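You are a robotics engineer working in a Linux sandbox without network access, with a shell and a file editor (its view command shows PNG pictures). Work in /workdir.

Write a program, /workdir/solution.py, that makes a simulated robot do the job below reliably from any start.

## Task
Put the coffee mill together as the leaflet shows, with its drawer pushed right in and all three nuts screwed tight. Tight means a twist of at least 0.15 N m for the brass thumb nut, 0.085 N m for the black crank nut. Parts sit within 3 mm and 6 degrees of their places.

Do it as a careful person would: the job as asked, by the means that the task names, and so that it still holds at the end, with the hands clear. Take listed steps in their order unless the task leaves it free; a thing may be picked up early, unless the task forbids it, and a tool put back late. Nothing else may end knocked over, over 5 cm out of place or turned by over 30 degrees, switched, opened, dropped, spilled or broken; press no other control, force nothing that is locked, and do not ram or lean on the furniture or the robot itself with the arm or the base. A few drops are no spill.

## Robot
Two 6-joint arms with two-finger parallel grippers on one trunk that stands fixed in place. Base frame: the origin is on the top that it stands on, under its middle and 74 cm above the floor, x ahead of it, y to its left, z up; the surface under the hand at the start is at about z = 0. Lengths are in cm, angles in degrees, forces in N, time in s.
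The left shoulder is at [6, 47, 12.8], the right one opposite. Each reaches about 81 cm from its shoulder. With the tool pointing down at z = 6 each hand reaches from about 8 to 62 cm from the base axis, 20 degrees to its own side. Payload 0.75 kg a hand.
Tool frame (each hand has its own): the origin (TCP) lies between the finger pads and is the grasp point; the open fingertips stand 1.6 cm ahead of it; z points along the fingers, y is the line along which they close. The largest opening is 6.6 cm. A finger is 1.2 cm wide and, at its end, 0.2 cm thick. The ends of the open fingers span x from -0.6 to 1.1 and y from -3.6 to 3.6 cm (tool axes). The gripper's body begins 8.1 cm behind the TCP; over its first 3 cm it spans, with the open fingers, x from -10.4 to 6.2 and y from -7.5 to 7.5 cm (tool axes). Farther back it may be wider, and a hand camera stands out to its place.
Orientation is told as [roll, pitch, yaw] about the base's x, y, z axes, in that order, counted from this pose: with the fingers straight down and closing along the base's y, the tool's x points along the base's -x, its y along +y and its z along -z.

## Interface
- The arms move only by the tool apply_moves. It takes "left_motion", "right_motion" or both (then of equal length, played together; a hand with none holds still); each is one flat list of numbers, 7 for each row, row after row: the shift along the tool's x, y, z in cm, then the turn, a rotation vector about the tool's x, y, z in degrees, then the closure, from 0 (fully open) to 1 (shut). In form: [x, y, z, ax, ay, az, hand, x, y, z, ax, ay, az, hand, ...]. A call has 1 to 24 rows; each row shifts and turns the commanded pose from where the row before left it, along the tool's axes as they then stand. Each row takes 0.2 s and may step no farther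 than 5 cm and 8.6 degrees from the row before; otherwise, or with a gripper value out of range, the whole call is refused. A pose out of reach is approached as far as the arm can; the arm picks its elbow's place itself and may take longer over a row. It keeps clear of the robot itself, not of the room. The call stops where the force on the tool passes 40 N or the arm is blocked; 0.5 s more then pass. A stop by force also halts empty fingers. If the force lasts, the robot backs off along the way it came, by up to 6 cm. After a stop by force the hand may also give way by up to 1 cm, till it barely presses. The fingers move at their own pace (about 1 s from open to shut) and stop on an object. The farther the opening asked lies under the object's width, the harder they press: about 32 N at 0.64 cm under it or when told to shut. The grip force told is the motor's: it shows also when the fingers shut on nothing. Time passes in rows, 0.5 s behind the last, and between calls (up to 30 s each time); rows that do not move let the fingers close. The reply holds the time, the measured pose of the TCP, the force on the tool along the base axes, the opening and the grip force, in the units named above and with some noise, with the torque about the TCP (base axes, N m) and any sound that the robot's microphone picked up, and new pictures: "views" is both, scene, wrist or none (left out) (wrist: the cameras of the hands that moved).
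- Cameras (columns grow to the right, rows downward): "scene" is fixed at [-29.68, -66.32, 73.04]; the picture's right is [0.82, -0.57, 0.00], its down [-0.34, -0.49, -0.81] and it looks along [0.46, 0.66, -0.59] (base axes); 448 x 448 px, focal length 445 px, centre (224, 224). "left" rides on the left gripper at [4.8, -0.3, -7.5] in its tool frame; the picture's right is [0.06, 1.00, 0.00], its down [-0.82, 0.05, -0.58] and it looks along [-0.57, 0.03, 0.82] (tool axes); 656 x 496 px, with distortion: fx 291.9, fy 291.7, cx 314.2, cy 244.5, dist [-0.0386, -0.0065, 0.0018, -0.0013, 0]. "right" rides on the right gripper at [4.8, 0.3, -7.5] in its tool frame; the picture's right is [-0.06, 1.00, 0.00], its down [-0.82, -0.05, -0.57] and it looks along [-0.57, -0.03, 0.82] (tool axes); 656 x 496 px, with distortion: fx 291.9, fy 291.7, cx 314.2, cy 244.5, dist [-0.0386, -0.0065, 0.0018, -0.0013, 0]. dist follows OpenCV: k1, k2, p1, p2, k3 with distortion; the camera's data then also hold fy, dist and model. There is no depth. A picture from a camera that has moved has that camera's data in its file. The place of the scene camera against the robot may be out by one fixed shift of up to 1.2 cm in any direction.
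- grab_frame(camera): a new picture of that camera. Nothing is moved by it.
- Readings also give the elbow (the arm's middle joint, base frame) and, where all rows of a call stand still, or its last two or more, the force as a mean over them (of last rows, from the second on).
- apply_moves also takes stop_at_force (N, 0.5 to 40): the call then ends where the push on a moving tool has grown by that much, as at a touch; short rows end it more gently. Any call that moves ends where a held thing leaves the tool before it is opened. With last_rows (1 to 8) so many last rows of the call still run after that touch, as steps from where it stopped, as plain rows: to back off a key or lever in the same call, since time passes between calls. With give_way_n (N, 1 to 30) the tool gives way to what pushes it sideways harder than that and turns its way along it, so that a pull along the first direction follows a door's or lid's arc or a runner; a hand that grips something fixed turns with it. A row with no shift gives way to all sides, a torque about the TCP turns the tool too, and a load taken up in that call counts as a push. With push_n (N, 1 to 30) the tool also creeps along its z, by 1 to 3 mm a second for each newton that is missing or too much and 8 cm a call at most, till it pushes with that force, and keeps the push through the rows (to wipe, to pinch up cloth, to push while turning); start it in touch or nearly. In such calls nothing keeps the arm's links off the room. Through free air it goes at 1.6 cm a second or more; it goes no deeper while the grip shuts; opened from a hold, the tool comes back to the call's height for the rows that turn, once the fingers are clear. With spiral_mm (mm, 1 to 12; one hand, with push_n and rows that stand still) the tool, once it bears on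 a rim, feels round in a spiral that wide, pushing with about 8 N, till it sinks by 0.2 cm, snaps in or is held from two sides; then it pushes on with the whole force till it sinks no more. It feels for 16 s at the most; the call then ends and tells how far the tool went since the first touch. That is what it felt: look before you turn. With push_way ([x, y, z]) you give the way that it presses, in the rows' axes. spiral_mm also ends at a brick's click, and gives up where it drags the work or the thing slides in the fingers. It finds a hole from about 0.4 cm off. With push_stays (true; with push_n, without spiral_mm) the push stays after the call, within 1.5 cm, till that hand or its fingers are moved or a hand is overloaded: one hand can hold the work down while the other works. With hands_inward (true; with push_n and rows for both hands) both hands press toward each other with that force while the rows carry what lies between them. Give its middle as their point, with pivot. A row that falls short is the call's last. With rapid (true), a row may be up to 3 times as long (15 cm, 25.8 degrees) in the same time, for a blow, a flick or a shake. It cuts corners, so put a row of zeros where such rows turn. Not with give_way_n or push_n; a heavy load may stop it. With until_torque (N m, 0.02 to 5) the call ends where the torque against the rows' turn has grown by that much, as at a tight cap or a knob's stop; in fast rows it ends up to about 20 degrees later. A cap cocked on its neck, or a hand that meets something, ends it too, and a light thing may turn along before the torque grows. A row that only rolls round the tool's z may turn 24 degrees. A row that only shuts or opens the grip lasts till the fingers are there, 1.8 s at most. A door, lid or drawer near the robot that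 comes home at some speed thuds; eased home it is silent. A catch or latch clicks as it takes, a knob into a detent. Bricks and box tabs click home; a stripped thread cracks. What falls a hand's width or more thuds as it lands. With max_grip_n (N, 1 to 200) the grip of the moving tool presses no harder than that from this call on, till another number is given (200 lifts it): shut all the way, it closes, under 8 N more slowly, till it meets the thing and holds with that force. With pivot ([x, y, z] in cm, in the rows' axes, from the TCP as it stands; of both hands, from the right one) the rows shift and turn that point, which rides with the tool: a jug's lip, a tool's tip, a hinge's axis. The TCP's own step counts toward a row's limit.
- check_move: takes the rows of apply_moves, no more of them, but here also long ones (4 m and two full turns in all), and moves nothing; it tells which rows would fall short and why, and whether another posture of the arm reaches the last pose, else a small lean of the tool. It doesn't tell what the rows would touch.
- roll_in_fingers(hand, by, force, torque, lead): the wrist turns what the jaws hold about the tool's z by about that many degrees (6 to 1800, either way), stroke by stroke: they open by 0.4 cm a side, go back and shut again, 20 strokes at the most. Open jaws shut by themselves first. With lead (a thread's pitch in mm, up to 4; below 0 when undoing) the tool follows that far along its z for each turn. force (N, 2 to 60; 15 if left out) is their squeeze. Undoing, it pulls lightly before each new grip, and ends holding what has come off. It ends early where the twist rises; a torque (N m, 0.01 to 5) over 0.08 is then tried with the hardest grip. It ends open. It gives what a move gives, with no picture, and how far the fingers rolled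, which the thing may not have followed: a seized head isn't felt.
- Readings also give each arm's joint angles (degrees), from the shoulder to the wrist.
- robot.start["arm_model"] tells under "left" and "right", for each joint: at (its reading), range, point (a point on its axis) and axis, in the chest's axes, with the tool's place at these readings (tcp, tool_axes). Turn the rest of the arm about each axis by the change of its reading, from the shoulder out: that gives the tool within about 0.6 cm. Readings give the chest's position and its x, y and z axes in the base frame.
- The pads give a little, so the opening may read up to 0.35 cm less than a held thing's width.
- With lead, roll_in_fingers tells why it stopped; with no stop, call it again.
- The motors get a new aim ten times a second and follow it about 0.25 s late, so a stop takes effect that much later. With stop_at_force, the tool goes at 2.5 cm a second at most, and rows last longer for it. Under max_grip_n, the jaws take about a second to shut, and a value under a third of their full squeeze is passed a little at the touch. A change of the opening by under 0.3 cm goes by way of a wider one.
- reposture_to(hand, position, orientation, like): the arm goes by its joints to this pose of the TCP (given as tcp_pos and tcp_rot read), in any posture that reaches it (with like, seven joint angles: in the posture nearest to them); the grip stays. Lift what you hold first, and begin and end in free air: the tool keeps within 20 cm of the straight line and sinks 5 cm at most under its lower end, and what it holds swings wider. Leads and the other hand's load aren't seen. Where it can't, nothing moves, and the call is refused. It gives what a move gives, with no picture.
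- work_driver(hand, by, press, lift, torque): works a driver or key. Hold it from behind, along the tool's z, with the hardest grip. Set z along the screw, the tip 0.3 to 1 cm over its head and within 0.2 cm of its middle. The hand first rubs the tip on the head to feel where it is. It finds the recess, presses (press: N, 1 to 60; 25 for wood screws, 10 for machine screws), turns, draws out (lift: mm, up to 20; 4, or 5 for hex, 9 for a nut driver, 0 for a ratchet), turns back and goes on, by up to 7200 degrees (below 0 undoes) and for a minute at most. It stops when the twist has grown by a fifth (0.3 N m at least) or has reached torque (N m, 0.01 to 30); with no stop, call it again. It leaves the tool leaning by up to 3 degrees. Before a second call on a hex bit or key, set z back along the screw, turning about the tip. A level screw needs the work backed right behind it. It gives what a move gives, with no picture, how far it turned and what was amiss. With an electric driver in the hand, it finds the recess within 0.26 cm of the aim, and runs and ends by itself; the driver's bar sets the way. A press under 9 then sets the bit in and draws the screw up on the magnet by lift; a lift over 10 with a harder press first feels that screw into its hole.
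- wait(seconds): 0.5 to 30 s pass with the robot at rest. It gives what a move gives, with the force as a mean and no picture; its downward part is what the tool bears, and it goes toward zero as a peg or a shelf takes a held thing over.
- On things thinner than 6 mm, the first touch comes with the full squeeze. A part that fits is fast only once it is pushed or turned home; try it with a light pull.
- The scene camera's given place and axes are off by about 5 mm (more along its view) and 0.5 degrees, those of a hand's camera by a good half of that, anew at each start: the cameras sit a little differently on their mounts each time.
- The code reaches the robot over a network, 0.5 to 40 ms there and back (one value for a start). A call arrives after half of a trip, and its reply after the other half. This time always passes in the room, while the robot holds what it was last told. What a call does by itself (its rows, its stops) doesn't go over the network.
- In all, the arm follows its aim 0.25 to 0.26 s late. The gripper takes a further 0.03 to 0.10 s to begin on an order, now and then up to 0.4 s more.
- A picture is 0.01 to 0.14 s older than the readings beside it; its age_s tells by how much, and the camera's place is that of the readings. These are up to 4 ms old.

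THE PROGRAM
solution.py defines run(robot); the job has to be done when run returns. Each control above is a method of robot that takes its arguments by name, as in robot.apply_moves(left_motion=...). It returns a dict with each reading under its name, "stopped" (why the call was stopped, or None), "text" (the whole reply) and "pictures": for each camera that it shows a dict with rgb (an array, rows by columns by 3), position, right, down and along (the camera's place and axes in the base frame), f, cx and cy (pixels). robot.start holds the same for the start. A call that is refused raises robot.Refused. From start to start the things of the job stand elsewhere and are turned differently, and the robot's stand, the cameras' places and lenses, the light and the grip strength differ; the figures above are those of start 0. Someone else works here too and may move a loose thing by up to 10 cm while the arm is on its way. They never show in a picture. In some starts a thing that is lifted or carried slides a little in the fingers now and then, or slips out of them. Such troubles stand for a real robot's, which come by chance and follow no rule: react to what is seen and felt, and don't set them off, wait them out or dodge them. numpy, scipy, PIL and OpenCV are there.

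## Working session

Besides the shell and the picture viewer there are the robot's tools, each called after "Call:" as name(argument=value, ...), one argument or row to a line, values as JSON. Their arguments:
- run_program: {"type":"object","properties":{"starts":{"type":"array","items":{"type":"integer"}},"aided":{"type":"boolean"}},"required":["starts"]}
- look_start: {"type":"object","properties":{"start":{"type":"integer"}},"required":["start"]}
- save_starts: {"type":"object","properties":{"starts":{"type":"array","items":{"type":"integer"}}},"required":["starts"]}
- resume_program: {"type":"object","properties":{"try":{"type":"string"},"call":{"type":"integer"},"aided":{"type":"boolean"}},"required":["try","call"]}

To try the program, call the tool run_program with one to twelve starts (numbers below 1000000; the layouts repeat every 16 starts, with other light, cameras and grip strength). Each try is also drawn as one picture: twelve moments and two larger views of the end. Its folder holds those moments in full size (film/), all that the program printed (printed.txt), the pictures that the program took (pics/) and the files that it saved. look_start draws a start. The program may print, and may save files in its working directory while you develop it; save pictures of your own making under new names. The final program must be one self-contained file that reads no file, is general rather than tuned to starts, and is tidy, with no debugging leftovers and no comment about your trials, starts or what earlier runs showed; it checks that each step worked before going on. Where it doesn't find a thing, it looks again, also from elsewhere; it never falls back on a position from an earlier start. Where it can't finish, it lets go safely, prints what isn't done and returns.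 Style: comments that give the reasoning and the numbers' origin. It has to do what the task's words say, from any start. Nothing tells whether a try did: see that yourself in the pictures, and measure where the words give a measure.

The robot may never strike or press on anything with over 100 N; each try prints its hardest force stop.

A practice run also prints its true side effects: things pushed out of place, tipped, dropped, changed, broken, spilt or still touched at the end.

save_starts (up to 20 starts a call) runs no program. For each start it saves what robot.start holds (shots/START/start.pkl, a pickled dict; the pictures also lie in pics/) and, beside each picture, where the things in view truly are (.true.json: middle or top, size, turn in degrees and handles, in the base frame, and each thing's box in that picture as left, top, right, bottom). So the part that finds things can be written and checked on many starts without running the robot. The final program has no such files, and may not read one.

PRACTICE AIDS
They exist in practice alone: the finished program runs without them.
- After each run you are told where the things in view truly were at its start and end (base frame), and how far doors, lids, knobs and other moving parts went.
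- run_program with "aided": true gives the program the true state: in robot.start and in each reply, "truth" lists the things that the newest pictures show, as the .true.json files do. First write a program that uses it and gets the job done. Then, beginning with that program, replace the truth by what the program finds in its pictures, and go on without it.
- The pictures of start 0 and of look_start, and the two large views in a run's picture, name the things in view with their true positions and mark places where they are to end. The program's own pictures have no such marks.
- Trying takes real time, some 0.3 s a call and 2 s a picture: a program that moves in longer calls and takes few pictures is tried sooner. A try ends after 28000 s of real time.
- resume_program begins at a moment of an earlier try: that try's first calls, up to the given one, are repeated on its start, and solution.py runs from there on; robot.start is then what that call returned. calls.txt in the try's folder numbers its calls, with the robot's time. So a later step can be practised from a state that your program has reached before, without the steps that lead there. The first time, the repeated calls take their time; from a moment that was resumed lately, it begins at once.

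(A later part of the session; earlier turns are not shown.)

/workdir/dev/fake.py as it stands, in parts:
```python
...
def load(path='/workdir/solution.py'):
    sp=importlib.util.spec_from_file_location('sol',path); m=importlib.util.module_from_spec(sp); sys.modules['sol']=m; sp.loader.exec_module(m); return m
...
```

```bash
cd /workdir; cat src/h_mill.py
```

```text
# --------------------------------------------------------------------------------------- the assembly

OFFERED = 12.3  # from home: the drawer's far end then clears the case's overhanging top by 1 cm
ENTERED = 5.3  # from home: the fingers that hold the drawer then are 0.6 cm from that top
DRAWER_LEAN = -15  # shows the hand's camera the opening, and lets the fingers get nearer to it
STROKE = 160  # the wrist rolls 175 degrees either way


class Assembly(Handling):
    """The leaflet's steps."""

    case_home = None

    def sight(self, arm, but=()):
        """Looks at the mill.  Returns the picture and the case's pose as this arm has it here."""
        view = arm.look()
        if arm.held:
            self.check_load(arm, view)
        base = inv(view.pose) @ self.case.pose
        parts = {self.case: np.eye(4), **self.mounted}
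        load = [(arm.held.shape, inv(arm.mount) @ arm.grasp)] if arm.held else []

        def outline(part):
            others = [(other.shape, base @ pose) for other, pose in parts.items() if other is not part]
            return Outline(view, part.shape, lambda x: base @ about_top(x) @ parts[part], others + load,
                           wood_inside if part is self.case else any_step)

        large = [part for part in (self.case, self.hopper, self.cover) if part in parts and part not in but]

        def fitted(steps, blurs):
            starts = [np.zeros(6)] + [sign * np.eye(6)[k] * step for k, step in steps.items() for sign in (1, -1)]
            return best_fit(lambda: [outline(part) for part in large], starts, [0.5, 0.5, 0.15, 0.4, 0.4, 2], blurs, 0.75)

        # A wide search can take one of the case's parallel edges for the next, so narrow ones come first.
        fit = fitted({0: 0.6, 1: 0.6}, (5, 3, 2, 1, 0.8))
        if fit.score < 0.7:
            fit = max(fit, fitted({5: 4, 0: 1.3, 1: 1.3}, (9, 6, 4, 2, 1, 0.8)), key=lambda fit: fit.score)
        if fit.score < 0.45:
            raise Trouble("the mill is not where it was")
        case = self.case.pose @ about_top(fit.x)
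        self.case.pose = flat(*apply(case, (0, 0, TOP))[:2], yaw_of(case))
        return view, case

    def inspect(self, view, case, part, sigma, centre=0.0):
        """Fits a mounted part, which may have shifted, and turned about a height on its axis."""
        base, pivot = inv(view.pose) @ case, frame((0, 0, centre))
        others = [(CASE, base)] + [(shape, inv(view.pose) @ pose) for shape, pose in self.on_case(case, but=[part])]

        def placed(x):
            return self.mounted[part] @ pivot @ twist(x) @ inv(pivot)

        fit = Fit([Outline(view, part.shape, lambda x: base @ placed(x), others)], np.zeros(6), sigma, (5, 3, 2, 1, 0.8))
        fit.pose = placed(fit.x)
        return fit

    def line_up(self, arm, seat, height):
        """Brings the held part down to a height over its seat (in the case's axes), by sight.

        Returns the tool's pose for that seat.
        """
        for attempt in range(4):
            goal = self.sight(arm)[1] @ seat @ inv(arm.grasp)
            off = gap(raised(goal, height + 1.2), arm.tool)
            if norm(off[:2]) > 0.3 or norm(off[3:]) > 1.5 or off[2] > 0.4:
                arm.slide(raised(goal, height + 1.2))
                if norm(off[:2]) > 0.6 or norm(off[3:]) > 3:
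                    continue
            arm.glide(goal, height)
            if norm((arm.tool @ arm.grasp - goal @ arm.grasp)[:2, 3]) < 0.08 + 0.03 * attempt:
                break
        return goal

    def insert(self, arm, seat, gate, depth=0.25, keyed=False):
        """Pushes the held part to within a depth of its seat.  A close fit begins at the height `gate`."""
        tricks = [{}, {"spiral_mm": 4}, {"spiral_mm": 6}]
        if keyed:  # a hexagon meets its hole somewhere within 60 degrees
            tricks[1:1] = {"turn": 40}, {"turn": -45}, {"turn": -30}
        for _ in range(5):
            goal = self.line_up(arm, seat, gate + 0.25)
            height = gate
            for trick in tricks:
                sinking = True
                while sinking:
                    arm.press(4, height, **trick)
                    before, height, trick = height, (arm.tool - goal)[2, 3], {}
                    if height < depth:
                        return goal
                    sinking = height < before - 0.3
            gate = min(gate, height + 0.1)
            arm.slide(raised(arm.tool, 1.4), pace=0.3)
        raise Trouble(f"the {arm.held.name} does not go in")

    def bring(self, part, seats, height, **how):
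        """Takes a part and carries it to a height over the handiest of its seats.  Returns arm and seat."""
        goals = [self.case.pose @ seat for seat in seats]
        arm = next((arm for arm in self.arms if arm.held is part), None) or self.take(part, goals, **how)
        cloud = self.cloud()
        best = self.best_goal(arm, part, inv(arm.grasp), goals, cloud)
        if not best:
            self.put_down(arm)
            raise Trouble(f"the {part.name} lay wrong in the fingers")
        arm.travel(raised(best[1] @ inv(arm.grasp), height), cloud)
        return arm, inv(self.case.pose) @ best[1]

    def mount(self, part, seat, clear, gate, depth=0.25, keyed=False):
        """Lowers a part onto its seat.  Above the height `clear` it touches nothing."""
        arm, seat = self.bring(part, part.alike(seat), clear + 1.5)
        if clear > gate + 1.2:
            over = seat
            if self.spindle in self.mounted:  # first over the spindle's tip, wherever that leans
                over = frame((*(apply(self.mounted[self.spindle], (0, 0, 11.85)) - seat[:3, 3])[:2], 0)) @ seat
            if not arm.glide(self.line_up(arm, over, clear + 0.3), gate + 1.4, 1.2):
                raise Trouble(f"the {part.name} is caught above its seat")
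        goal = self.insert(arm, seat, gate, depth, keyed)
        left = (arm.tool - goal)[2, 3]
        self.mounted[part] = seat
        if keyed:  # the spindle turns along
            arm.slide(raised(goal, left), pace=0.4)
        self.let_go(arm, 3.5)
        arm.grip(OPEN)
        view, case = self.sight(arm, but=[part])
        fit = self.inspect(view, case, part, [0.05, 0.05, 0.2, 2, 2, 1])
        if part in (self.hopper, self.cover):  # later fits lean on these, so their play must be known
            self.mounted[part] = flat(*fit.pose[:2, 3], yaw_of(fit.pose), seat[2, 3])
        if part is self.spindle or self.spindle in self.mounted:
            self.mounted[self.spindle] = self.inspect(view, case, self.spindle, [0.02, 0.02, 0.03, 2, 2, 3]).pose
        return left, fit

    # The drawer

    def case_is_at(self, goal, share=1.0):
        off = gap(goal, self.case.pose)
        return norm(off[:2]) < 0.8 * share and abs(off[5]) < 3 * share

    def move_case(self, goal):
        """Draws the case over the table to a pose."""
        if self.case_is_at(goal):
            return
        arm, cloud = self.left, self.cloud(but=[self.case])
        holds = [side @ self.case.hold(yaw) for side in self.case.alike(np.eye(4)) for yaw in self.case.grip.yaws]
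        eases = [[self.ease(arm, pose @ hold, OPEN, cloud) for pose in (self.case.pose, goal)] for hold in holds]
        ranked = sorted((-min(pair), k) for k, pair in enumerate(eases) if None not in pair)
        if not ranked:
            raise Trouble("no hand can move the case")
        hold = holds[ranked[0][1]]
        self.rest(self.other(arm))
        arm.closure = 0.0
        arm.travel(raised(self.case.pose @ hold, 4), self.cloud())
        case = self.sight(arm)[1]
        arm.slide(raised(case @ hold, 3))
        if not arm.glide(case @ hold, 0, 0.6):
            raise Trouble("the fingers don't get into the case's bore")
        arm.grip(0)
        if abs(arm.width - self.case.grip.width) < 0.5:
            for _ in range(4):  # the case turns some 5 degrees in the pinch before it follows
                arm.slide(goal @ inv(self.case.pose) @ arm.tool, pace=0.25)
                self.case.pose = goal
                self.sight(arm)
                if self.case_is_at(goal, 0.4):
                    break
        self.let_go(arm, 4)
        self.sight(arm)
        if not self.case_is_at(goal):
            raise Trouble("the case has not followed the hand")

    def drawer_at(self, distance):
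        """The drawer's pose in the case's axes when it is a distance from home."""
        return flat(FRONT - distance, 0, 0, FLOOR)

    def can_offer(self, arm, case):
        """Whether an arm can hold the drawer before the opening of a case that stands so."""
        here, self.case.pose = self.case.pose, case
        offered, cloud = case @ self.drawer_at(OFFERED), self.cloud(but=[self.drawer])
        self.case.pose = here
        tool = offered @ self.drawer.hold(0, DRAWER_LEAN)
        return (distance_to(cloud, DRAWER.bounds[None], raised(offered, 1), 1) > 0.6
                and self.ease(arm, raised(tool, 1.5), OPEN, cloud) is not None and arm.route(raised(tool, 1), cloud))

    def room_for_drawer(self, arm):
        """The case's nearest pose in which the drawer can be offered to it: the mast stands close before its front."""
        here, others = self.case.pose, self.cloud(but=[self.case])
        without_drawer = self.cloud(but=[self.case, self.drawer])
        least = min(0.8, distance_to(others, CASE.bounds[None], here, 1))
        picking = inv(self.drawer.pose @ self.drawer.hold(0, DRAWER_LEAN))
        moves = itertools.product(range(-2, 8), range(-6, 7), range(-60, 61, 4))
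        for dx, dy, turn in sorted(moves, key=lambda move: norm(np.divide(move, (4, 4, 25)))):
            case = frame((dx, dy, 0)) @ here @ flat(0, 0, turn)
            if (distance_to(without_drawer, DRAWER.bounds[None], case @ self.drawer_at(OFFERED), 2) >= 1.5
                    and all(distance_to(others, CASE.bounds[None], between(here, case, share), 1) >= least
                            for share in (1, 0.7, 0.4))
                    and box_distance(hand_boxes(OPEN), apply(picking @ case, CASE.cloud[::3])) > 1
                    and all(self.can_offer(arm, case @ flat(0, 0, error)) for error in (3, -3))):
                return case
        raise Trouble("there is no room to put the drawer in")

    def enter_drawer(self, arm):
        """Rests the held drawer's far end on the ledge before the opening, and slides it half way in."""
        length = DRAWER.bounds[1, 0]
        dipped = frame((length, 0, -0.05), (0, 1.5, 0)) @ frame((-length, 0, 0))  # so that the far end finds the floor
        for aside in (0, 0, 0.1, -0.1, 0.2, -0.2):  # the opening leaves it about 0.1 cm a side
            for _ in range(3):
                case = self.sight(arm)[1]
                back, slope = -case[:3, 0], unit(case[:3, 2] * 0.6 - case[:3, 0])
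                ledge = case @ self.drawer_at(length + 0.5) @ frame((0, aside, 0)) @ dipped @ inv(arm.grasp)
                off = gap(frame(1.5 * slope) @ ledge, arm.tool)
                arm.slide(frame(1.5 * slope) @ ledge)
                if norm(off[:3]) < 0.5 and norm(off[3:]) < 1.5:
                    break
            arm.glide(ledge, 0, back=slope)
            arm.glide(frame(-1.9 * back) @ ledge, 0, back=back)
            drawer = inv(self.sight(arm)[1]) @ arm.tool @ arm.grasp
            say("ENTER", drawer[:3, 3], rotvec(drawer), *_true("drawer"), *_true("case"))
            if drawer[0, 3] + length > FRONT + 0.6:  # else it has only pushed the case along
                onward = (ledge - arm.tool)[:3, 3] @ back + FRONT - drawer[0, 3] - ENTERED
                arm.glide(frame(-onward * back) @ ledge, 0, 0.7, back)  # along the line that has worked
                return
            arm.slide(frame(1.5 * slope) @ ledge, pace=0.4)
        raise Trouble("the drawer does not go in")

    def fit_drawer(self):
        """Turns the case clear of the mast and puts the drawer half way in."""
        if self.case_home is None:  # a little toward the middle, so that both arms reach all of it
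            self.case_home = frame((0, -np.clip(self.case.pose[1, 3], -2, 2), 0)) @ self.case.pose
        if not any(arm.held for arm in self.arms):
            if self.drawer.pose is None:
                self.seek(self.drawer)
            arm = self.nearest_arm(self.drawer.pose)
            if not self.can_offer(arm, self.case.pose):
                self.move_case(self.room_for_drawer(arm))
        arm, _ = self.bring(self.drawer, [self.drawer_at(OFFERED)], 1, leans=[DRAWER_LEAN])
        self.enter_drawer(arm)
        self.mounted[self.drawer] = self.drawer_at(FRONT - (inv(self.sight(arm)[1]) @ arm.tool @ arm.grasp)[0, 3])
        self.let_go(arm, 3.5)

    def push_drawer(self):
        """Eases the drawer home with shut fingers on its knob, till the case itself gives way a little."""
        tip = hand_pose((DRAWER.bounds[0, 0], 0, 2.2), 0, -18) @ frame((0.2, 0, -FINGERTIP))
        arm = self.nearest_arm(self.case.pose @ self.mounted[self.drawer])
        for _ in range(4):
            arm.closure = 0.0
            arm.travel(raised(self.case.pose @ self.mounted[self.drawer] @ frame((-1.3, 0, 0)) @ tip, 3.5), self.cloud())
            view, case = self.sight(arm)
            left = FRONT - self.inspect(view, case, self.drawer, [1, 0.05, 0.05, 0.3, 1, 0.5]).pose[0, 3]
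            self.mounted[self.drawer] = self.drawer_at(left)
            say("GAP", left, *_true("drawer"), *_true("case"))
            if left < 0.15:
                return
            goal, back = case @ self.drawer_at(-0.3) @ tip, -case[:3, 0]
            arm.grip(0)
            arm.glide(case @ self.drawer_at(left + 1) @ tip, 0, 1.2)
            arm.glide(goal, 1, 0.8, back)
            arm.glide(goal, 0, 0.3, back)
            self.mounted[self.drawer] = self.drawer_at(max(0, (arm.tool - goal)[:3, 3] @ back - 0.3))
            arm.slide(frame(1.3 * back) @ arm.tool, pace=0.4)
        raise Trouble("the drawer does not go right in")

    # The nuts

    def hold_crank(self):
        """Forks the right hand round the crank's knob, lying nearly level to stay under the other hand's sweep."""
        arm = self.right
        knob = apply(self.case.pose @ self.mounted[self.crank], (6.24, 0, 2.2))
        heading = bearing(arm.hinges[0], knob)
        fork = hand_pose(knob, heading, -75) @ frame((-0.35, 0, 0.5 - FINGERTIP))
        self.rest(self.left)
        arm.closure = 0.0
        arm.travel(raised(fork, 3), self.cloud(), near=np.array([heading * arm.axes[0, 2], 0, 130, 0, -25, 0]))
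        if not arm.glide(fork, 0, 1):
            raise Trouble("the hand does not get at the crank's knob")
        say("FORK", arm.joints, gap(arm.tool, fork), *_true("crank"))
        arm.look()
        arm.grip(0, 5)
        width = arm.width
        arm.grip(width + 0.5)
        say("FORKED", width, *_true("crank"), *_true("case"))
        if abs(width - 1.85) > 0.5:
            raise Trouble("the crank's knob is not between the fingers")

    def centre_on(self, arm, nut, height):
        """Puts the open hand, wound back, round a nut at a height over its seat.  Returns its pose for the seat."""
        seat = self.mounted[nut]
        above = raised(self.case.pose @ seat @ nut.hold(0), height + 2.5)
        arm.closure = 1 - (nut.grip.width + 1.2) / OPEN
        if norm((arm.tool - above)[:2, 3]) > 1:
            arm.travel(hand_pose(above[:3, 3], bearing(arm.hinges[0], above[:2, 3])), self.cloud())
        else:
            arm.slide(hand_pose(above[:3, 3], yaw_of(arm.tool @ frame(turn=FINGERS_DOWN))))
        arm.roll(-STROKE - arm.wound)
        for _ in range(3):
            axis = self.sight(arm)[1] @ seat
            goal = axis @ nut.hold(yaw_of(inv(axis) @ arm.tool @ frame(turn=FINGERS_DOWN)))
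            arm.slide(raised(goal, height + 1.8))
            arm.glide(goal, height)
            if norm((arm.tool - goal)[:2, 3]) < 0.1:
                break
        return goal

    def twist_home(self, arm, torque):
        """Turns on with the full grip in small steps, as only a resting wrist reads its torque well.  True if tight."""
        arm.grip(0)
        start, twists = arm.wound, [0.0]
        while arm.wound < STROKE + 8 and (arm.wound < start + 25 or twists[-1] > 0.4 * torque):
            arm.roll(2.5 if twists[-1] < torque else 0.5)
            twists.append(arm.torque[2])
            say("  TWIST", arm.wound, arm.torque[2], *_true(self._nut), *_true("case"), _txt(arm.reply))
            if min(twists[-2:]) > torque:  # two readings, since each scatters by 0.02 N m
                return True
        return False

    def tighten(self, arm, nut, start, torque):
        """Runs a nut down its thread, whose pitch is 0.1 cm, from the height `start`, and twists it tight."""
        goal, height = self.centre_on(arm, nut, start - 0.2), start - 0.2
        for _ in range(16):
            arm.grip(0, 10)  # a light grip slips at the seat, where the wrist overshoots its stop
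            off = (arm.tool - goal)[:3, 3]
            if abs(arm.width - nut.grip.width) > 0.35 or abs(off[2] - height) > 0.3 or norm(off[:2]) > 0.5:
                say("DRIFT", off, height, arm.width)
                arm.grip(nut.grip.width + 1.2)
                goal = self.centre_on(arm, nut, height)
                continue
            advance = 0.08 * (height > 0)
            height -= advance
            stopped = arm.roll(STROKE - arm.wound, advance, until_torque=0.07)
            say("STROKE", (arm.tool - goal)[:3, 3], height, arm.width, arm.wound, arm.torque, arm.force.round(), _txt(arm.reply), *_true(nut.name), *_true("spindle"), *_true("case"))
            if (stopped or arm.torque[2] > 0.1) and self.twist_home(arm, torque):
                return
            arm.grip(nut.grip.width + 0.9)
            arm.roll(-STROKE - arm.wound)
        raise Trouble(f"the {nut.name} does not get tight")

    def screw_on(self, nut, seat, gate, torque, start=0.7):
        """Sets a nut on its stud, whose thread takes it at the height `start`, and turns it till it is tight."""
        self._nut = nut.name
        if nut not in self.mounted:
            arm, seat = self.bring(nut, nut.alike(seat), gate + 1.5)
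            self.insert(arm, seat, gate, start + 0.2)
            self.mounted[nut] = seat
            self.let_go(arm, 2.5, 1.2)
        if nut is self.crank_nut:  # the spindle would turn along
            self.hold_crank()
            arm = self.left
        else:
            arm = self.nearest_arm(self.case.pose @ seat)
            self.rest(self.other(arm))
        self.tighten(arm, nut, start, torque)
        self.let_go(arm, 3.5)
        view, case = self.sight(arm)
        fit = self.inspect(view, case, nut, [0.04, 0.04, 0.4, 1, 1, 2])
        if nut is self.crank_nut:
            self.rest(self.left)
            self.let_go(self.right, 3.5, 3)
            self.rest(self.right)
        return fit

    def steps(self):
        def seat(z, yaw=-90):
            return flat(0, 0, yaw, z)

        return [("survey", self.survey),
                ("drawer", self.fit_drawer),
                ("drawer right in", self.push_drawer),
                ("case back in its place", lambda: self.move_case(self.case_home)),
                ("spindle", lambda: self.mount(self.spindle, seat(6.4), 3.6, 1.1)),
                ("ring burr", lambda: self.mount(self.burr, seat(8.6), 9.7, 1.4, 0.8)),
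                ("hopper", lambda: self.mount(self.hopper, seat(TOP, -45), 8.3, 1.7)),
                ("first thumb nut", lambda: self.screw_on(self.thumb_nuts[0], flat(*STUDS[0], 0, 10.42), 1.3, 0.24)),
                ("second thumb nut", lambda: self.screw_on(self.thumb_nuts[1], flat(*STUDS[1], 0, 10.42), 1.3, 0.24)),
                ("bush", lambda: self.mount(self.bush, seat(13.2), 5.1, 4.1)),
                ("cover", lambda: self.mount(self.cover, seat(14), 4.3, 1.2)),
                ("collar", lambda: self.mount(self.collar, seat(15.25), 3, 2, keyed=True)),
                ("crank", lambda: self.mount(self.crank, seat(16.15), 2.1, 1.1, keyed=True)),
                ("crank nut", lambda: self.screw_on(self.crank_nut, seat(17.08), 1.2, 0.15))]

    def recover(self):
        """After trouble: frees the hands of all but a load, and finds the mill again."""
        for arm in self.arms:
            if arm.held:
                arm.grip(0)
                try:
                    self.check_hold(arm)
                except Trouble as trouble:
                    print(trouble)
            if not arm.held:
                self.let_go(arm, 2)
                self.rest(arm)
```

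```bash
cd /workdir; cat dev/mk.sh dev/harness.py dev/main.py dev/tr.sh; ls dev runs 2>/dev/null | head -100; ls
```

```text
#!/bin/sh
# usage: mk.sh 'json config' [checkpoint] [experiment file]
cd /workdir; cat src/[a-z]_*.py dev/harness.py dev/main.py $3 > solution.py; echo "$1" > tmp/dev.json; [ -n "$2" ] && echo /workdir/runs/$2 > tmp/resume.txt; python -c "import runpy; runpy.run_path(\"solution.py\")" && echo built


# ---- development harness (never part of the final program)
import pickle as _pk, json as _js, os as _os, time as _tm, builtins as _bi, traceback as _tb
np.set_printoptions(precision=2,suppress=True,linewidth=220)
class Tap:
    def __init__(s,robot,start,n=0):
        s.robot,s.start,s.n,s.Refused=robot,start,n,robot.Refused; s.calls=[]; s.views=[]; s.tag=''; s.truth={}; s.t=0; s.note(robot.start)
    def note(s,o):
        s.last=o; s.t=o.get('t',s.t)
        for t in o.get('truth') or []: s.truth[t['name']]=t
    def __getattr__(s,name):
        f=getattr(s.robot,name)
        def call(**k):
            if s.t>getattr(s,'cap',1e9): raise RuntimeError('time cap')
            o=f(**k); s.n+=1; s.note(o); s.calls.append((s.n,name,s.tag,k,{a:b for a,b in o.items() if a not in('pictures',)}))
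            if o.get('stopped'): say('STOP',o['stopped'][:150])
            return o
        return call
TAP=None
def say(*a):
    with open('trace.txt','a') as f: _bi.print('[%d %.0f]'%(TAP.n,TAP.t),*[('%.3f'%x if isinstance(x,float) else x) for x in a],file=f)
_look=Arm.look
def _rec(a):
    v=_look(a); p=dict(TAP.last['pictures'][a.name]); p['rgb']=cv2.imencode('.png',p['rgb'])[1]; v.n=TAP.n
    TAP.views.append(dict(n=TAP.n,name=a.name,pic=p,tag=TAP.tag,joints=v.joints,width=a.width,truth=TAP.last.get('truth'),errors=a.errors,mount=a.mount,pose=v.pose,held=a.held and a.held.name,grasp=a.grasp)); return v
Arm.look=_rec
def _plain(v,things):
    if isinstance(v,Thing): return ('@thing',things.index(v))
    if isinstance(v,dict): return ('@dict',[(_plain(k,things),_plain(x,things)) for k,x in v.items()])
    if isinstance(v,list): return ('@list',[_plain(x,things) for x in v])
    if v is None or isinstance(v,(int,float,str,np.ndarray,np.generic,tuple)): return v
    raise TypeError
def _unplain(v,things):
    if isinstance(v,tuple) and v and isinstance(v[0],str):
        if v[0]=='@thing': return things[v[1]]
        if v[0]=='@dict': return {_unplain(k,things):_unplain(x,things) for k,x in v[1]}
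        if v[0]=='@list': return [_unplain(x,things) for x in v[1]]
    return v
def _objects(c): things=[c.case,c.leaflet,*c.loose]; return things,[c,*c.arms,*things]
def checkpoint(c,label):
    things,objs=_objects(c); state=[]
    for o in objs:
        d={}
        for k,v in vars(o).items():
            if k in('reply','level','period','colour','robot','arms') or (o in things and k not in('pose','home')): continue
            try: d[k]=_plain(v,things)
            except (TypeError,ValueError): pass
        state.append(d)
    _pk.dump(dict(start=TAP.start,state=state,n=TAP.n,label=label),open('ck_%d.pkl'%TAP.n,'wb')); say('CHECKPOINT',label)
def begin(robot,Class):
    """returns the cell, and the checkpoint's label if this is a resumed try"""
    global TAP
    ck=None
    if robot.start.get('t',0)>0 or 'arm_model' not in robot.start: ck=_pk.load(open(open('/workdir/tmp/resume.txt').read().strip(),'rb'))
    TAP=Tap(robot,ck['start'] if ck else robot.start,ck['n'] if ck else 0); c=Class(TAP)
    if ck:
        things,objs=_objects(c)
        for o,d in zip(objs,ck['state']): vars(o).update({k:_unplain(v,things) for k,v in d.items()})
        if 'left_tcp_pos' in robot.start:
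            for a in c.arms: a.read(robot.start)
    return c,ck and ck['label']
def finish(): _pk.dump(dict(log=TAP.views,calls=TAP.calls,start=TAP.start,fits=getattr(TAP,'fits',[])),open('log.pkl','wb'))
_fit=Fit.__init__
def _fit2(s,outlines,x,sigma,blurs):
    _fit(s,outlines,x,sigma,blurs)
    if TAP and getattr(outlines[0].view,'n',0) and TAP.tag!='survey':
        TAP.fits.append([(o.view.n,NAMES.get(id(o.shape),'?'),s.score,(o.at+o.across*o.shift(s.x)[:,None]).astype(np.float16),o.hits(s.x),s.x) for o in outlines])
Fit.__init__=_fit2
NAMES={id(v):k for k,v in list(globals().items()) if isinstance(v,Shape)}
def _show(r):
    if isinstance(r,Fit): return 'fit %.2f/%d%s %s'%(r.score,r.count,' w%.2f'%r.worth if hasattr(r,'worth') else '',r.x[:6])
    if isinstance(r,np.ndarray) and r.shape==(4,4): return '(%.2f %.2f %.2f y%.1f t%.1f)'%(*r[:3,3],yaw_of(r if r[2,2]>0 else r@frame(turn=FINGERS_DOWN)),min(tilt_of(r),180-tilt_of(r)))
    if isinstance(r,(Arm,Thing)): return r.name
    if isinstance(r,(tuple,list)): return ' '.join(_show(x) for x in r[:6])
    if isinstance(r,float): return '%.2f'%r
    return '' if isinstance(r,(View,cKDTree)) else str(r)[:60]
def watch(C,name,extra=None,args=True):
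    if not hasattr(C,name): return
    f=getattr(C,name)
    def g(s,*a,**k):
        r=f(s,*a,**k); say(name,_show(a) if args else '','->',_show(r),*(extra(s,r,*a,**k) if extra else ())); return r
    setattr(C,name,g)
def _true(name):
    t=[t for t in TAP.last.get('truth') or TAP.truth.values() if name.split()[-1] in t['name'] and name.split()[0] in t['name'] and (name!='hopper' or 'iron' in t['name']) and (name!='crank' or 'steel' in t['name']) and (name!='spindle' or 'steel' in t['name'])]
    if name=='thumb nut': t=sorted(t,key=lambda x:min(norm(np.array(x['centre'])-a.tool[:3,3]) for a in TAP.cell.arms))[:1]
    return ['TRUE %s y%d t%d z%s'%(x['centre'][:2],x['yaw'],x['tilt'],x['foot_top_z'][0]) for x in t]
watch(Search,'judge',lambda s,r,t,g:() if TAP.tag=='survey' else ()) if 0 else None
watch(Handling,'spot',lambda s,r,a,t:(_show(t.pose),'%.2f'%TAP.fits[-1][0][2] if TAP.fits else '',*_true(t.name)))
watch(Handling,'reach_for',args=False)
watch(Handling,'seek',lambda s,r,t:(_show(t.pose),*_true(t.name)))
watch(Handling,'check_load',lambda s,r,a,v:('w%.2f'%a.width,'grasp',a.grasp[:3,3],*_true(a.held.name)),args=False)
def _txt(r): return [l.replace('the commanded pose is now the measured one','') for l in r['text'].splitlines() if not l.startswith(('left','right','chest','t:'))]
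watch(Arm,'glide',lambda a,r,g,*x,**k:(x[:2],gap(a.tool,g),'F',a.force.round(),*(_true(a.held.name) if a.held else ())),args=False)
watch(Arm,'press',lambda a,r,*x,**k:(k,_show(a.tool),'F',a.force.round(),*(_true(a.held.name) if a.held else ()),_txt(a.reply)),args=False)
watch(Assembly,'sight',lambda s,r,a,**k:('%.2f'%TAP.fits[-1][0][2],*_true('case')),args=False)
watch(Assembly,'line_up',args=False)
watch(Assembly,'inspect',lambda s,r,v,c,p,*x:(p.name,_show(r.pose),*_true(p.name)),args=False)
watch(Assembly,'room_for_drawer',lambda s,r,a:(_show(s.case.pose),))
watch(Assembly,'move_case',lambda s,r,g:(_show(s.case.pose),*_true('case')))
watch(Assembly,'drawer_gap',lambda s,r,a:(*_true('drawer'),*_true('case')))
watch(Assembly,'put_down')
def run(robot):
    cfg=_js.load(open('/workdir/tmp/dev.json')); c,label=begin(robot,Assembly); TAP.fits=[]; TAP.cell=c; t0=_tm.process_time()
    cfg.update(cfg.get(_os.getcwd().split('start')[-1],{})); TAP.cap=cfg.get('cap',1e9)
    steps=c.steps(); names=[n for n,_ in steps]; skip=list(cfg.get('skip',()))
    try:
        for name,f in steps[names.index(label)+1 if label else 0:]:
            if any(name.startswith(s) for s in skip): continue
            TAP.tag=name
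            for attempt in range(cfg.get('tries',4)):
                try:
                    if attempt: c.recover()
                    r=f(); break
                except (Trouble,robot.Refused) as e:
                    say('TROUBLE',repr(e),_tb.format_exc().splitlines()[-4:-1:2]); print('TROUBLE',name,str(e)[:80],end='; ')
            else:
                print('GAVE UP',name,end='; ')
                if name.startswith(('drawer','case','first','second')):
                    if name=='drawer': skip.append('drawer')
                    for a in c.arms:
                        if a.held: c.put_down(a)
                    c.recover(); continue
                break
            say('DONE',name,_show(r),'cpu %.0f'%(_tm.process_time()-t0)); print(name[:9],'%.0f'%TAP.t,end='; '); checkpoint(c,name)
            if name==cfg.get('until'): break
    except Exception as e:
        say(_tb.format_exc()); print('FAILED',TAP.tag,repr(e)[:150])
    finally: finish()
#!/bin/sh
# tr.sh run from to [pattern]
r=$(echo $1 | sed 's/s/_start/'); awk -v a=$2 -v b=$3 '/^\[[0-9]+ /{n=substr($1,2)+0} n>=a&&n<=b' /workdir/runs/$r/trace.txt | grep -v '^  \|Traceback\|CHECKP' | grep -E "${4:-.}" | sed 's/  */ /g; s/\[ /[/g; s/the left tool went since the first touch/went/; s/the right tool went since the first touch/went/; s/stopped in row [0-9]* (.* hand): //; s/it sank and bears again, or is held from two sides/SANK/' | cut -c1-${W:-190}
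dev:
calls.py
dbg.py
dims.py
e1.py
e2.py
e3.py
e4.py
e5.py
e6.py
e7.py
e8.py
e9.py
fake.py
geo.py
hand.py
harness.py
kin.py
lg.py
lib0.py
main.py
mk.sh
mont.py
prof.py
sheet.py
show.py
slips.py
smoke.py
t1.py
t10.py
t11.py
t12.py
t13.py
t14.py
t15.py
t16.py
t17.py
t18.py
t19.py
t2.py
t20.py
t21.py
t22.py
t23.py
t24.py
t25.py
t26.py
t27.py
t28.py
t29.py
t3.py
t30.py
t31.py
t32.py
t33.py
t34.py
t4.py
t5.py
t6.py
t7.py
t8.py
t9.py
tr.sh
tw.py
x1.py

runs:
002_start1
003_start0
004_start0
004_start2
005_start2
006_start0
006_start2
007_start3
008_start3
009_start0
009_start10
009_start13
009_start2
009_start3
009_start5
009_start7
009_start8
010_start2
010_start8
011_start8
012_start8
013_start0
013_start1
013_start2
013_start4
014_start0
015_start0
016_start0
017_start0
017_start1
017_start4
018_start0
018_start1
__pycache__
dev
pics
runs
shots
solution.py
src
start0
tmp
```

```bash
cd /workdir; ls runs; ls runs/021_start0; cat runs/021_start0/printed.txt; python - <<'E'
import pickle
d=pickle.load(open('/workdir/runs/021_start0/log.pkl','rb'))
c=d['calls'][-1]
for t in c[4]['truth']: print(t)
print(c[4]['text'])
E
```

```text
002_start1
003_start0
004_start0
004_start2
005_start2
006_start0
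006_start2
007_start3
008_start3
009_start0
009_start10
009_start13
009_start2
009_start3
009_start5
009_start7
009_start8
010_start2
010_start8
011_start8
012_start8
013_start0
013_start1
013_start2
013_start4
014_start0
015_start0
016_start0
017_start0
017_start1
017_start4
018_start0
018_start1
018_start6
019_start0
019_start2
019_start3
019_start7
020_start0
020_start2
020_start3
020_start7
021_start0
021_start1
021_start2
021_start3
021_start5
021_start7
calls.txt
ck_142.pkl
ck_187.pkl
ck_207.pkl
ck_247.pkl
ck_321.pkl
ck_374.pkl
ck_474.pkl
ck_601.pkl
ck_635.pkl
ck_65.pkl
ck_682.pkl
ck_723.pkl
ck_773.pkl
ck_913.pkl
film
film.png
log.pkl
pics
printed.txt
solution.py
trace.txt
survey 66; drawer 153; drawer ri 190; case back 211; spindle 252; TROUBLE ring burr the left arm has no clear way to [19.6 -1.2 22.9]; the ring burr has left the fingers
ring burr 334; hopper 387; first thu 548; second th 742; bush 788; cover 836; collar 888; crank 944; crank nut 1168; {'name': 'small grounds drawer', 'centre': [16.2, 0.1, 3.6], 'size': [6.6, 13.0, 4.7], 'yaw': -91.0, 'tilt': 0, 'foot_top_z': [1.2, 5.9]}
{'name': 'steel burr spindle', 'centre': [18.7, 0.0, 12.2], 'size': [3.1, 3.1, 11.8], 'yaw': -112.0, 'tilt': 0, 'foot_top_z': [6.3, 18.2]}
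{'name': 'grey ring burr', 'centre': [18.7, 0.0, 9.7], 'size': [4.8, 4.8, 2.2], 'yaw': -91.0, 'tilt': 0, 'foot_top_z': [8.6, 10.8]}
{'name': 'green iron hopper', 'centre': [18.7, -0.1, 12.0], 'size': [18.0, 8.4, 4.0], 'yaw': 134.0, 'tilt': 0, 'foot_top_z': [10.0, 14.0]}
{'name': 'white bearing bush', 'centre': [18.7, 0.0, 14.2], 'size': [2.2, 2.2, 2.0], 'yaw': -137.0, 'tilt': 0, 'foot_top_z': [13.2, 15.2]}
{'name': 'brass hopper cover', 'centre': [18.7, -0.1, 14.6], 'size': [8.6, 8.6, 1.2], 'yaw': -73.0, 'tilt': 0, 'foot_top_z': [14.0, 15.2]}
{'name': 'black notched collar', 'centre': [18.7, 0.0, 15.7], 'size': [3.6, 3.6, 0.9], 'yaw': -168.0, 'tilt': 0, 'foot_top_z': [15.2, 16.1]}
{'name': 'balanced steel crank', 'centre': [18.6, -1.0, 17.7], 'size': [12.2, 2.6, 3.1], 'yaw': -99.0, 'tilt': 0, 'foot_top_z': [16.1, 19.2]}
{'name': 'brass thumb nut', 'centre': [13.2, 5.8, 11.8], 'size': [2.1, 2.1, 2.6], 'yaw': 162.0, 'tilt': 0, 'foot_top_z': [10.5, 13.1]}
{'name': 'brass thumb nut', 'centre': [24.1, -5.7, 11.8], 'size': [2.1, 2.1, 2.6], 'yaw': -67.0, 'tilt': 0, 'foot_top_z': [10.5, 13.1]}
{'name': 'black crank nut', 'centre': [18.7, 0.0, 18.2], 'size': [2.3, 2.3, 2.0], 'yaw': 118.0, 'tilt': 0, 'foot_top_z': [17.2, 19.2]}
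{'name': 'leaflet', 'centre': [41.2, -26.6, 13.3], 'size': [42.0, 19.3, 26.5], 'yaw': -93.0, 'tilt': 0, 'foot_top_z': [0.0, 26.5]}
{'name': 'beech spindle block', 'centre': [1.4, 29.5, 0.9], 'size': [6.4, 6.4, 1.8], 'yaw': -79.0, 'tilt': 0, 'foot_top_z': [0.0, 1.8]}
{'name': 'cherry mill case', 'centre': [18.6, 0.0, 5.9], 'size': [15.0, 15.0, 11.7], 'yaw': -91.0, 'tilt': 0, 'foot_top_z': [0.0, 11.7]}
t: 1167.9
left_tcp_pos: [29.28, 41.56, 20.53]
left_tcp_rot: [0.5, 2.1, -10.8]
left_wrist_force: [5.2, -1.8, 1.3]
left_ft_torque: [0.12, 0.16, -0.03]
left_width: 3.45
left_finger_force: 0.2
left_joint angles: [13.5, -21.1, 0.0, 115.8, -0.4, 87.5, 2.6]
left_elbow: [0.93, 48.22, 43.02]
right_tcp_pos: [29.82, -40.49, 20.85]
right_tcp_rot: [0.4, -0.3, 15.7]
right_wrist_force: [-0.1, -0.1, -4.4]
right_ft_torque: [0.13, -0.24, 0.0]
right_width: 5.32
right_finger_force: 0.1
right_joint angles: [15.0, -21.3, 0.0, 115.3, 0.4, 85.7, -0.7]
right_elbow: [0.68, -48.25, 42.66]
right joints allow a turn about the tool's z of: [170.0, -170.0]
chest position: [-0.0, -0.01, 12.81]
chest axes: [[1.0, 0.0, 0.0], [0.0, 1.0, 0.0], [0.0, 0.0, 1.0]]
```

```bash
cd /workdir; W=200 dev/tr.sh 021s0 0 9999 'TWIST|FORK|STROKE|DRIFT|DONE' | tail -40; cat dev/tw.py; cat dev/show.py | head -50
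```

```text
[809 999] FORK [73.3 -12.13 142.08 -0.42 -25.02 -0.56] [-0.03 0.04 -0. -0.11 0.16 0.01] TRUE [18.9, -1.2] y-88 t1 z16.0
[812 1004] FORKED 1.840 TRUE [18.8, -1.1] y-90 t0 z16.1 TRUE [18.6, 0.0] y-91 t0 z0.0
[827 1025] STROKE [0.02 0.11 0.35] 0.420 2.000 159.348 [0.03 -0.15 0.05] [1. -1. -0.] [] TRUE [18.7, 0.1] y-64 t1 z17.7 TRUE [18.6, 0.0] y-44 t1 z6.3 TRUE [18.6, 0.0] y-91 t0 z0.0
[831 1037] STROKE [0.07 0.22 0.58] 0.340 2.050 159.136 [0.39 0.05 -0.01] [0. -2. -0.] [] TRUE [18.7, 0.1] y-20 t1 z17.8 TRUE [18.7, 0.0] y-45 t1 z6.4 TRUE [18.6, 0.0] y-91 t0 z0.0
[834 1043] DRIFT [-0.06 0.17 0.65] 0.340 2.210
[850 1064] STROKE [0.08 0.17 0.04] 0.260 1.990 159.823 [-0.18 -0.16 0.03] [-1. 2. -0.] [] TRUE [18.7, 0.0] y27 t0 z17.6 TRUE [18.7, 0.0] y-45 t0 z6.4 TRUE [18.6, 0.0] y-91 t0 z0.0
[854 1076] STROKE [0.04 0.16 0.06] 0.180 2.030 159.486 [0.33 -0.04 0.05] [3. -15. 4.] [] TRUE [18.7, 0.0] y69 t0 z17.4 TRUE [18.7, 0.0] y-45 t0 z6.3 TRUE [18.6, 0.0] y-91 t0 z0.0
[858 1087] STROKE [0.03 0.23 0.2 ] 0.100 2.080 159.884 [-0.3 -0.16 0.05] [-2. 6. -1.] [] TRUE [18.7, 0.0] y113 t0 z17.4 TRUE [18.7, 0.0] y-45 t0 z6.3 TRUE [18.6, 0.0] y-91 t0 z0.0
[862 1099] STROKE [0.03 0.21 0.23] 0.020 2.070 159.553 [-0.32 -0.14 0.06] [-2. 7. -2.] [] TRUE [18.7, 0.0] y158 t1 z17.3 TRUE [18.7, 0.0] y-45 t1 z6.3 TRUE [18.6, 0.0] y-91 t0 z0.0
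[866 1112] STROKE [0.14 0.18 0.1 ] -0.060 2.110 159.307 [-0.07 -0.06 0.07] [1. -2. 0.] [] TRUE [18.8, 0.0] y-159 t1 z17.2 TRUE [18.7, 0.0] y-48 t1 z6.3 TRUE [18.6, 0.0] y-91 t0 z0.0
[870 1119] STROKE [0.35 0.22 0.1 ] -0.060 2.160 -109.819 [0.4 0.01 -0.03] [4. -12. 7.] ['the torque grew by the amount asked; '] TRUE [18.8, -0.1] y-168 t1 z17.2 TRUE [18.7, 0.0] y-47 t1 z6.3 TRUE [18
[872 1122] TWIST -108.563 0.070 TRUE [18.8, -0.1] y-170 t1 z17.2 TRUE [18.6, 0.0] y-91 t0 z0.0 []
[873 1122] TWIST -106.135 0.180 TRUE [18.8, -0.1] y-172 t1 z17.2 TRUE [18.6, 0.0] y-91 t0 z0.0 []
[874 1123] TWIST -105.736 0.070 TRUE [18.8, -0.1] y-173 t1 z17.2 TRUE [18.6, 0.0] y-91 t0 z0.0 []
[875 1124] TWIST -103.373 0.100 TRUE [18.8, 0.0] y-175 t1 z17.2 TRUE [18.6, 0.0] y-91 t0 z0.0 []
[876 1125] TWIST -100.857 0.130 TRUE [18.8, 0.0] y-177 t1 z17.2 TRUE [18.6, 0.0] y-91 t0 z0.0 []
[877 1126] TWIST -98.280 0.140 TRUE [18.8, 0.0] y-180 t1 z17.2 TRUE [18.6, 0.0] y-91 t0 z0.0 []
[878 1127] TWIST -96.264 0.150 TRUE [18.9, -0.1] y178 t1 z17.2 TRUE [18.6, 0.0] y-91 t0 z0.0 []
[879 1128] TWIST -95.575 0.150 TRUE [18.9, -0.1] y178 t1 z17.2 TRUE [18.6, 0.0] y-91 t0 z0.0 []
[880 1129] TWIST -95.210 0.110 TRUE [18.9, 0.0] y177 t1 z17.2 TRUE [18.6, 0.0] y-91 t0 z0.0 []
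[881 1130] TWIST -92.638 0.150 TRUE [18.9, 0.0] y175 t1 z17.2 TRUE [18.6, 0.0] y-91 t0 z0.0 []
[882 1131] TWIST -92.178 0.120 TRUE [18.9, 0.0] y174 t1 z17.2 TRUE [18.6, 0.0] y-91 t0 z0.0 []
[883 1132] TWIST -89.637 0.170 TRUE [18.9, 0.0] y172 t1 z17.2 TRUE [18.6, 0.0] y-91 t0 z0.0 []
[884 1133] TWIST -89.178 0.140 TRUE [18.9, 0.0] y171 t1 z17.2 TRUE [18.6, 0.0] y-91 t0 z0.0 []
[885 1134] TWIST -86.430 0.150 TRUE [18.9, 0.0] y168 t1 z17.2 TRUE [18.6, 0.0] y-91 t0 z0.0 []
[886 1135] TWIST -85.895 0.140 TRUE [18.9, 0.0] y168 t1 z17.2 TRUE [18.6, 0.0] y-91 t0 z0.0 []
[887 1136] TWIST -83.223 0.070 TRUE [18.8, 0.0] y165 t1 z17.2 TRUE [18.6, 0.0] y-91 t0 z0.0 []
[888 1137] TWIST -81.035 0.090 TRUE [18.8, 0.0] y163 t1 z17.2 TRUE [18.6, 0.0] y-91 t0 z0.0 []
[889 1138] TWIST -78.378 0.110 TRUE [18.8, 0.0] y161 t1 z17.2 TRUE [18.6, 0.0] y-91 t0 z0.0 []
[890 1139] TWIST -75.606 0.010 TRUE [18.8, 0.0] y158 t1 z17.2 TRUE [18.6, 0.0] y-91 t0 z0.0 []
[894 1145] STROKE [0.57 0.18 0.06] -0.060 2.090 -83.373 [0.38 -0.01 0.02] [2. -6. 3.] ['the torque grew by the amount asked; '] TRUE [18.8, 0.0] y121 t1 z17.2 TRUE [18.7, 0.0] y-111 t1 z6.3 TRUE [18.6
[896 1147] TWIST -81.858 0.120 TRUE [18.8, 0.0] y120 t1 z17.2 TRUE [18.6, 0.0] y-91 t0 z0.0 []
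[897 1148] TWIST -79.514 0.100 TRUE [18.8, 0.0] y117 t1 z17.2 TRUE [18.6, 0.0] y-91 t0 z0.0 []
[898 1149] TWIST -77.040 0.140 TRUE [18.8, 0.0] y115 t1 z17.2 TRUE [18.6, 0.0] y-91 t0 z0.0 []
[899 1150] TWIST -75.069 0.140 TRUE [18.8, 0.0] y113 t1 z17.2 TRUE [18.6, 0.0] y-91 t0 z0.0 []
[900 1151] TWIST -72.487 0.170 TRUE [18.8, 0.0] y110 t1 z17.2 TRUE [18.6, 0.0] y-91 t0 z0.0 []
[901 1152] TWIST -71.993 0.140 TRUE [18.8, 0.0] y110 t1 z17.2 TRUE [18.6, 0.0] y-91 t0 z0.0 []
[902 1152] TWIST -69.482 0.160 TRUE [18.8, 0.0] y107 t1 z17.2 TRUE [18.6, 0.0] y-91 t0 z0.0 []
[903 1153] TWIST -69.008 0.180 TRUE [18.8, 0.0] y107 t1 z17.2 TRUE [18.6, 0.0] y-91 t0 z0.0 []
[913 1168] DONE crank nut fit 0.84/74 [0.01 0.13 0.29 -0.94 0.27 -0.09] cpu 85
"""tw.py run a b: twist data"""
import sys,pickle,numpy as np
from scipy.spatial.transform import Rotation as Ro
np.set_printoptions(precision=2,suppress=True,linewidth=200)
run=sys.argv[1].replace('s','_start'); D=pickle.load(open(f'/workdir/runs/{run}/log.pkl','rb'))
for n,name,tag,k,o in D['calls']:
    if int(sys.argv[2])<=n<=int(sys.argv[3]) and name=='apply_moves':
        h='left' if 'left_motion' in k else 'right'; z=-Ro.from_euler('xyz',o[h+'_tcp_rot'],degrees=True).as_matrix()[:,2]
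        T={t['name']:t for t in o.get('truth') or []}
        y=[('%s %d'%(nm.split()[-1][:3],t['yaw'])) for nm,t in T.items() if any(w in nm for w in sys.argv[4].split(','))]
        print(n,'%.0f'%o[h+'_joint angles'][6],'w%.2f'%o[h+'_width'],'M %.2f'%-(np.array(o[h+'_ft_torque'])@z),np.array(o[h+'_wrist_force']).round(),*y,np.array(o['right_tcp_pos'][:2]) if h=='left' else '',np.array(o['right_wrist_force'][:2]).round() if h=='left' else '',[l for l in o['text'].splitlines() if 'sound' in l or 'heard' in l] or '')
"""show.py run n [n...] [-z] [-a]: logged views with the last fit of each shape"""
import sys; sys.path.insert(0,'/workdir/dev')
from dbg import *
def show(run,ns,zoom=False,sc=1,dot=True,D=None):
    D=D or pickle.load(open(f'/workdir/runs/{run}/log.pkl','rb')); out=[]
    for n in ns:
        d=D['log'][n] if n<0 else [e for e in D['log'] if e['n']==n][0]; n=d['n']; rgb=cv2.imdecode(d['pic']['rgb'],1)
        best={}
        for f in D['fits']:
            for o in f:
                if o[0]==n and (o[1] not in best or o[2]>=best[o[1]][2]-.02): best[o[1]]=o
        lo,hi=np.array([0,0]),np.array([656,496]); s=sc
        if zoom:
            pts=np.concatenate([o[3].astype(float) for k,o in best.items() if zoom is True or k in zoom] or [np.array([[200,100],[450,300.]])])
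            lo,hi=np.maximum(pts.min(0)-25,0),np.minimum(pts.max(0)+25,[656,496]); s=min(5,600*sc/(hi-lo).max())
        im=pic(rgb,s,.7)
        if dot:
          for o in best.values():
            dots(im,o[3][o[4]].astype(float),(0,255,255),s); dots(im,o[3][~o[4]].astype(float),(255,0,255),s)
        im=im[int(lo[1]*s):int(hi[1]*s),int(lo[0]*s):int(hi[0]*s)].copy()
        cv2.putText(im,'%s %d '%(run[-7:],n)+' '.join('%s %.2f'%(k[:5],o[2]) for k,o in best.items()),(3,14),0,.45,(255,255,255),1); out.append(im)
    return out
if __name__=='__main__':
    ims=[]; zoom=False; sc=1; dot=True; cols=2
    for a in sys.argv[1:]:
        if a=='-z': zoom=True
        elif a.startswith('-z'): zoom=a[2:].split(',')
        elif a.startswith('-s'): sc=float(a[2:])
        elif a.startswith('-c'): cols=int(a[2:])
        elif a=='-n': dot=False
        else:
            run,ns=a.split(':'); run=run if '_' in run else run.replace('s','_start'); ims+=show(run,[int(x) for x in ns.split(',')],zoom,sc,dot)
    montage(ims,min(cols,len(ims)))
```

```bash
cd /workdir; python - <<'E'
import pickle
for run,a,b in (('021_start0',720,915),('021_start2',0,99999),('021_start7',0,99999)):
    d=pickle.load(open(f'/workdir/runs/{run}/log.pkl','rb'))
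    last=None; out=[]
    for n,name,tag,k,o in d['calls']:
        if tag in('collar','crank','crank nut'):
            T={t['name']:t for t in o.get('truth') or []}
            g=lambda s:T[s]['yaw'] if s in T else None
            row=(g('steel burr spindle'),g('black notched collar'),g('balanced steel crank'))
            zs=[T[s]['foot_top_z'][0] if s in T else 0 for s in('black notched collar','balanced steel crank')]
            if None in row or zs[0]<15 or zs[0]>15.5: continue
            row=(int(row[0]),int(row[1]),int(row[2]) if 16<=zs[1]<16.4 else None)
            if last is None or any(x is not None and (y is None or abs(x-y)>1) for x,y in zip(row,last)):
                out.append('%d:%s|%d|%s'%(n,row[0],(row[1]-row[0]+30)%60-30,'' if row[2] is None else (row[2]-row[0]+30)%60-30)); last=row
    print(run,' '.join(out))
E
```

```text
021_start0 718:28|11| 719:10|-11| 768:10|-3| 769:-16|12|-14 801:-16|11|-12 811:-18|11|-12 827:-44|13|13 828:-42|11|11 831:-45|11|13 832:-42|8|11 835:-39|6|8 850:-45|12|14 851:-43|10|12 854:-45|11|14 855:-43|9|12 858:-45|11|14 861:-43|9|12 862:-45|11|13 865:-43|9|12 866:-48|12|14 867:-46|10|13 869:-44|10|13 870:-47|10|16 871:-47|9|14 872:-48|10|13 873:-51|13|15 875:-53|13|15 876:-56|14|17 877:-58|14|18 879:-59|13|19 881:-61|13|21 883:-63|14|23 885:-65|14|25 887:-67|13|27 888:-69|13|29 889:-72|13|-27 890:-75|13|-23 891:-75|13|-20 892:-75|14|-17 893:-76|13|-15 894:-111|11|16 895:-111|11|14 896:-113|12|14 897:-115|13|15 898:-117|13|16 899:-119|13|17 900:-121|14|19 902:-123|14|20 904:-118|10|19 905:-115|7|16 908:-112|4|13
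021_start2 745:-91|10| 746:-107|-13| 776:-108|-10| 777:-107|-7| 779:-108|-4| 780:-110|0|-14 781:-101|-8|11 816:-99|-10|9 826:-99|-10|11 842:-105|-4|14 846:-103|-6|12 857:-105|-4|14 864:-103|-5|12 865:-106|-2|14 868:-104|-4|13 892:-102|-6|11 895:-105|-3|14 896:-103|-5|12 899:-104|-4|15 901:-106|-2|14 902:-108|0|14 903:-110|3|15 904:-113|6|17 905:-115|8|18 907:-118|10|20 909:-121|13|23 911:-123|13|25 912:-126|14|28 914:-128|15|-30 915:-131|15|-27 916:-130|14|-24 917:-133|15|-17 919:-169|13|16 920:-169|13|14 921:-171|12|13 922:-173|13|14 923:-175|13|15 924:-178|14|17 925:-180|14|18 926:179|14|19 927:177|14|20 929:174|14|23 930:172|13|25 932:169|13|28 933:165|14|-28 934:163|13|-25 935:160|13|-20 936:160|13|-17 937:160|13|-15 939:126|14|17 940:126|13|14 941:124|13|14 942:122|13|15 943:120|13|16 944:117|14|18 945:115|13|19 947:118|11|18 948:121|8|15 951:123|6|14
021_start7 683:-104|7| 684:-126|-9| 685:-127|-5| 717:-127|-2|1 718:-150|9|-13 719:-152|11|-11 750:-150|9|-12 760:-153|11|-12 775:-180|12|14 776:-178|10|12 779:-180|12|14 780:-177|9|11 783:180|11|13 784:-178|9|12 799:180|10|13 800:-178|8|11 817:180|9|13 818:-180|9|13 820:-178|7|11 833:179|11|14 834:-179|9|12 837:178|9|16 838:178|8|14 839:177|9|13 840:174|11|15 841:172|13|16 843:169|14|18 844:168|13|19 846:166|14|21 847:171|11|18 848:174|8|15 851:176|6|14
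```

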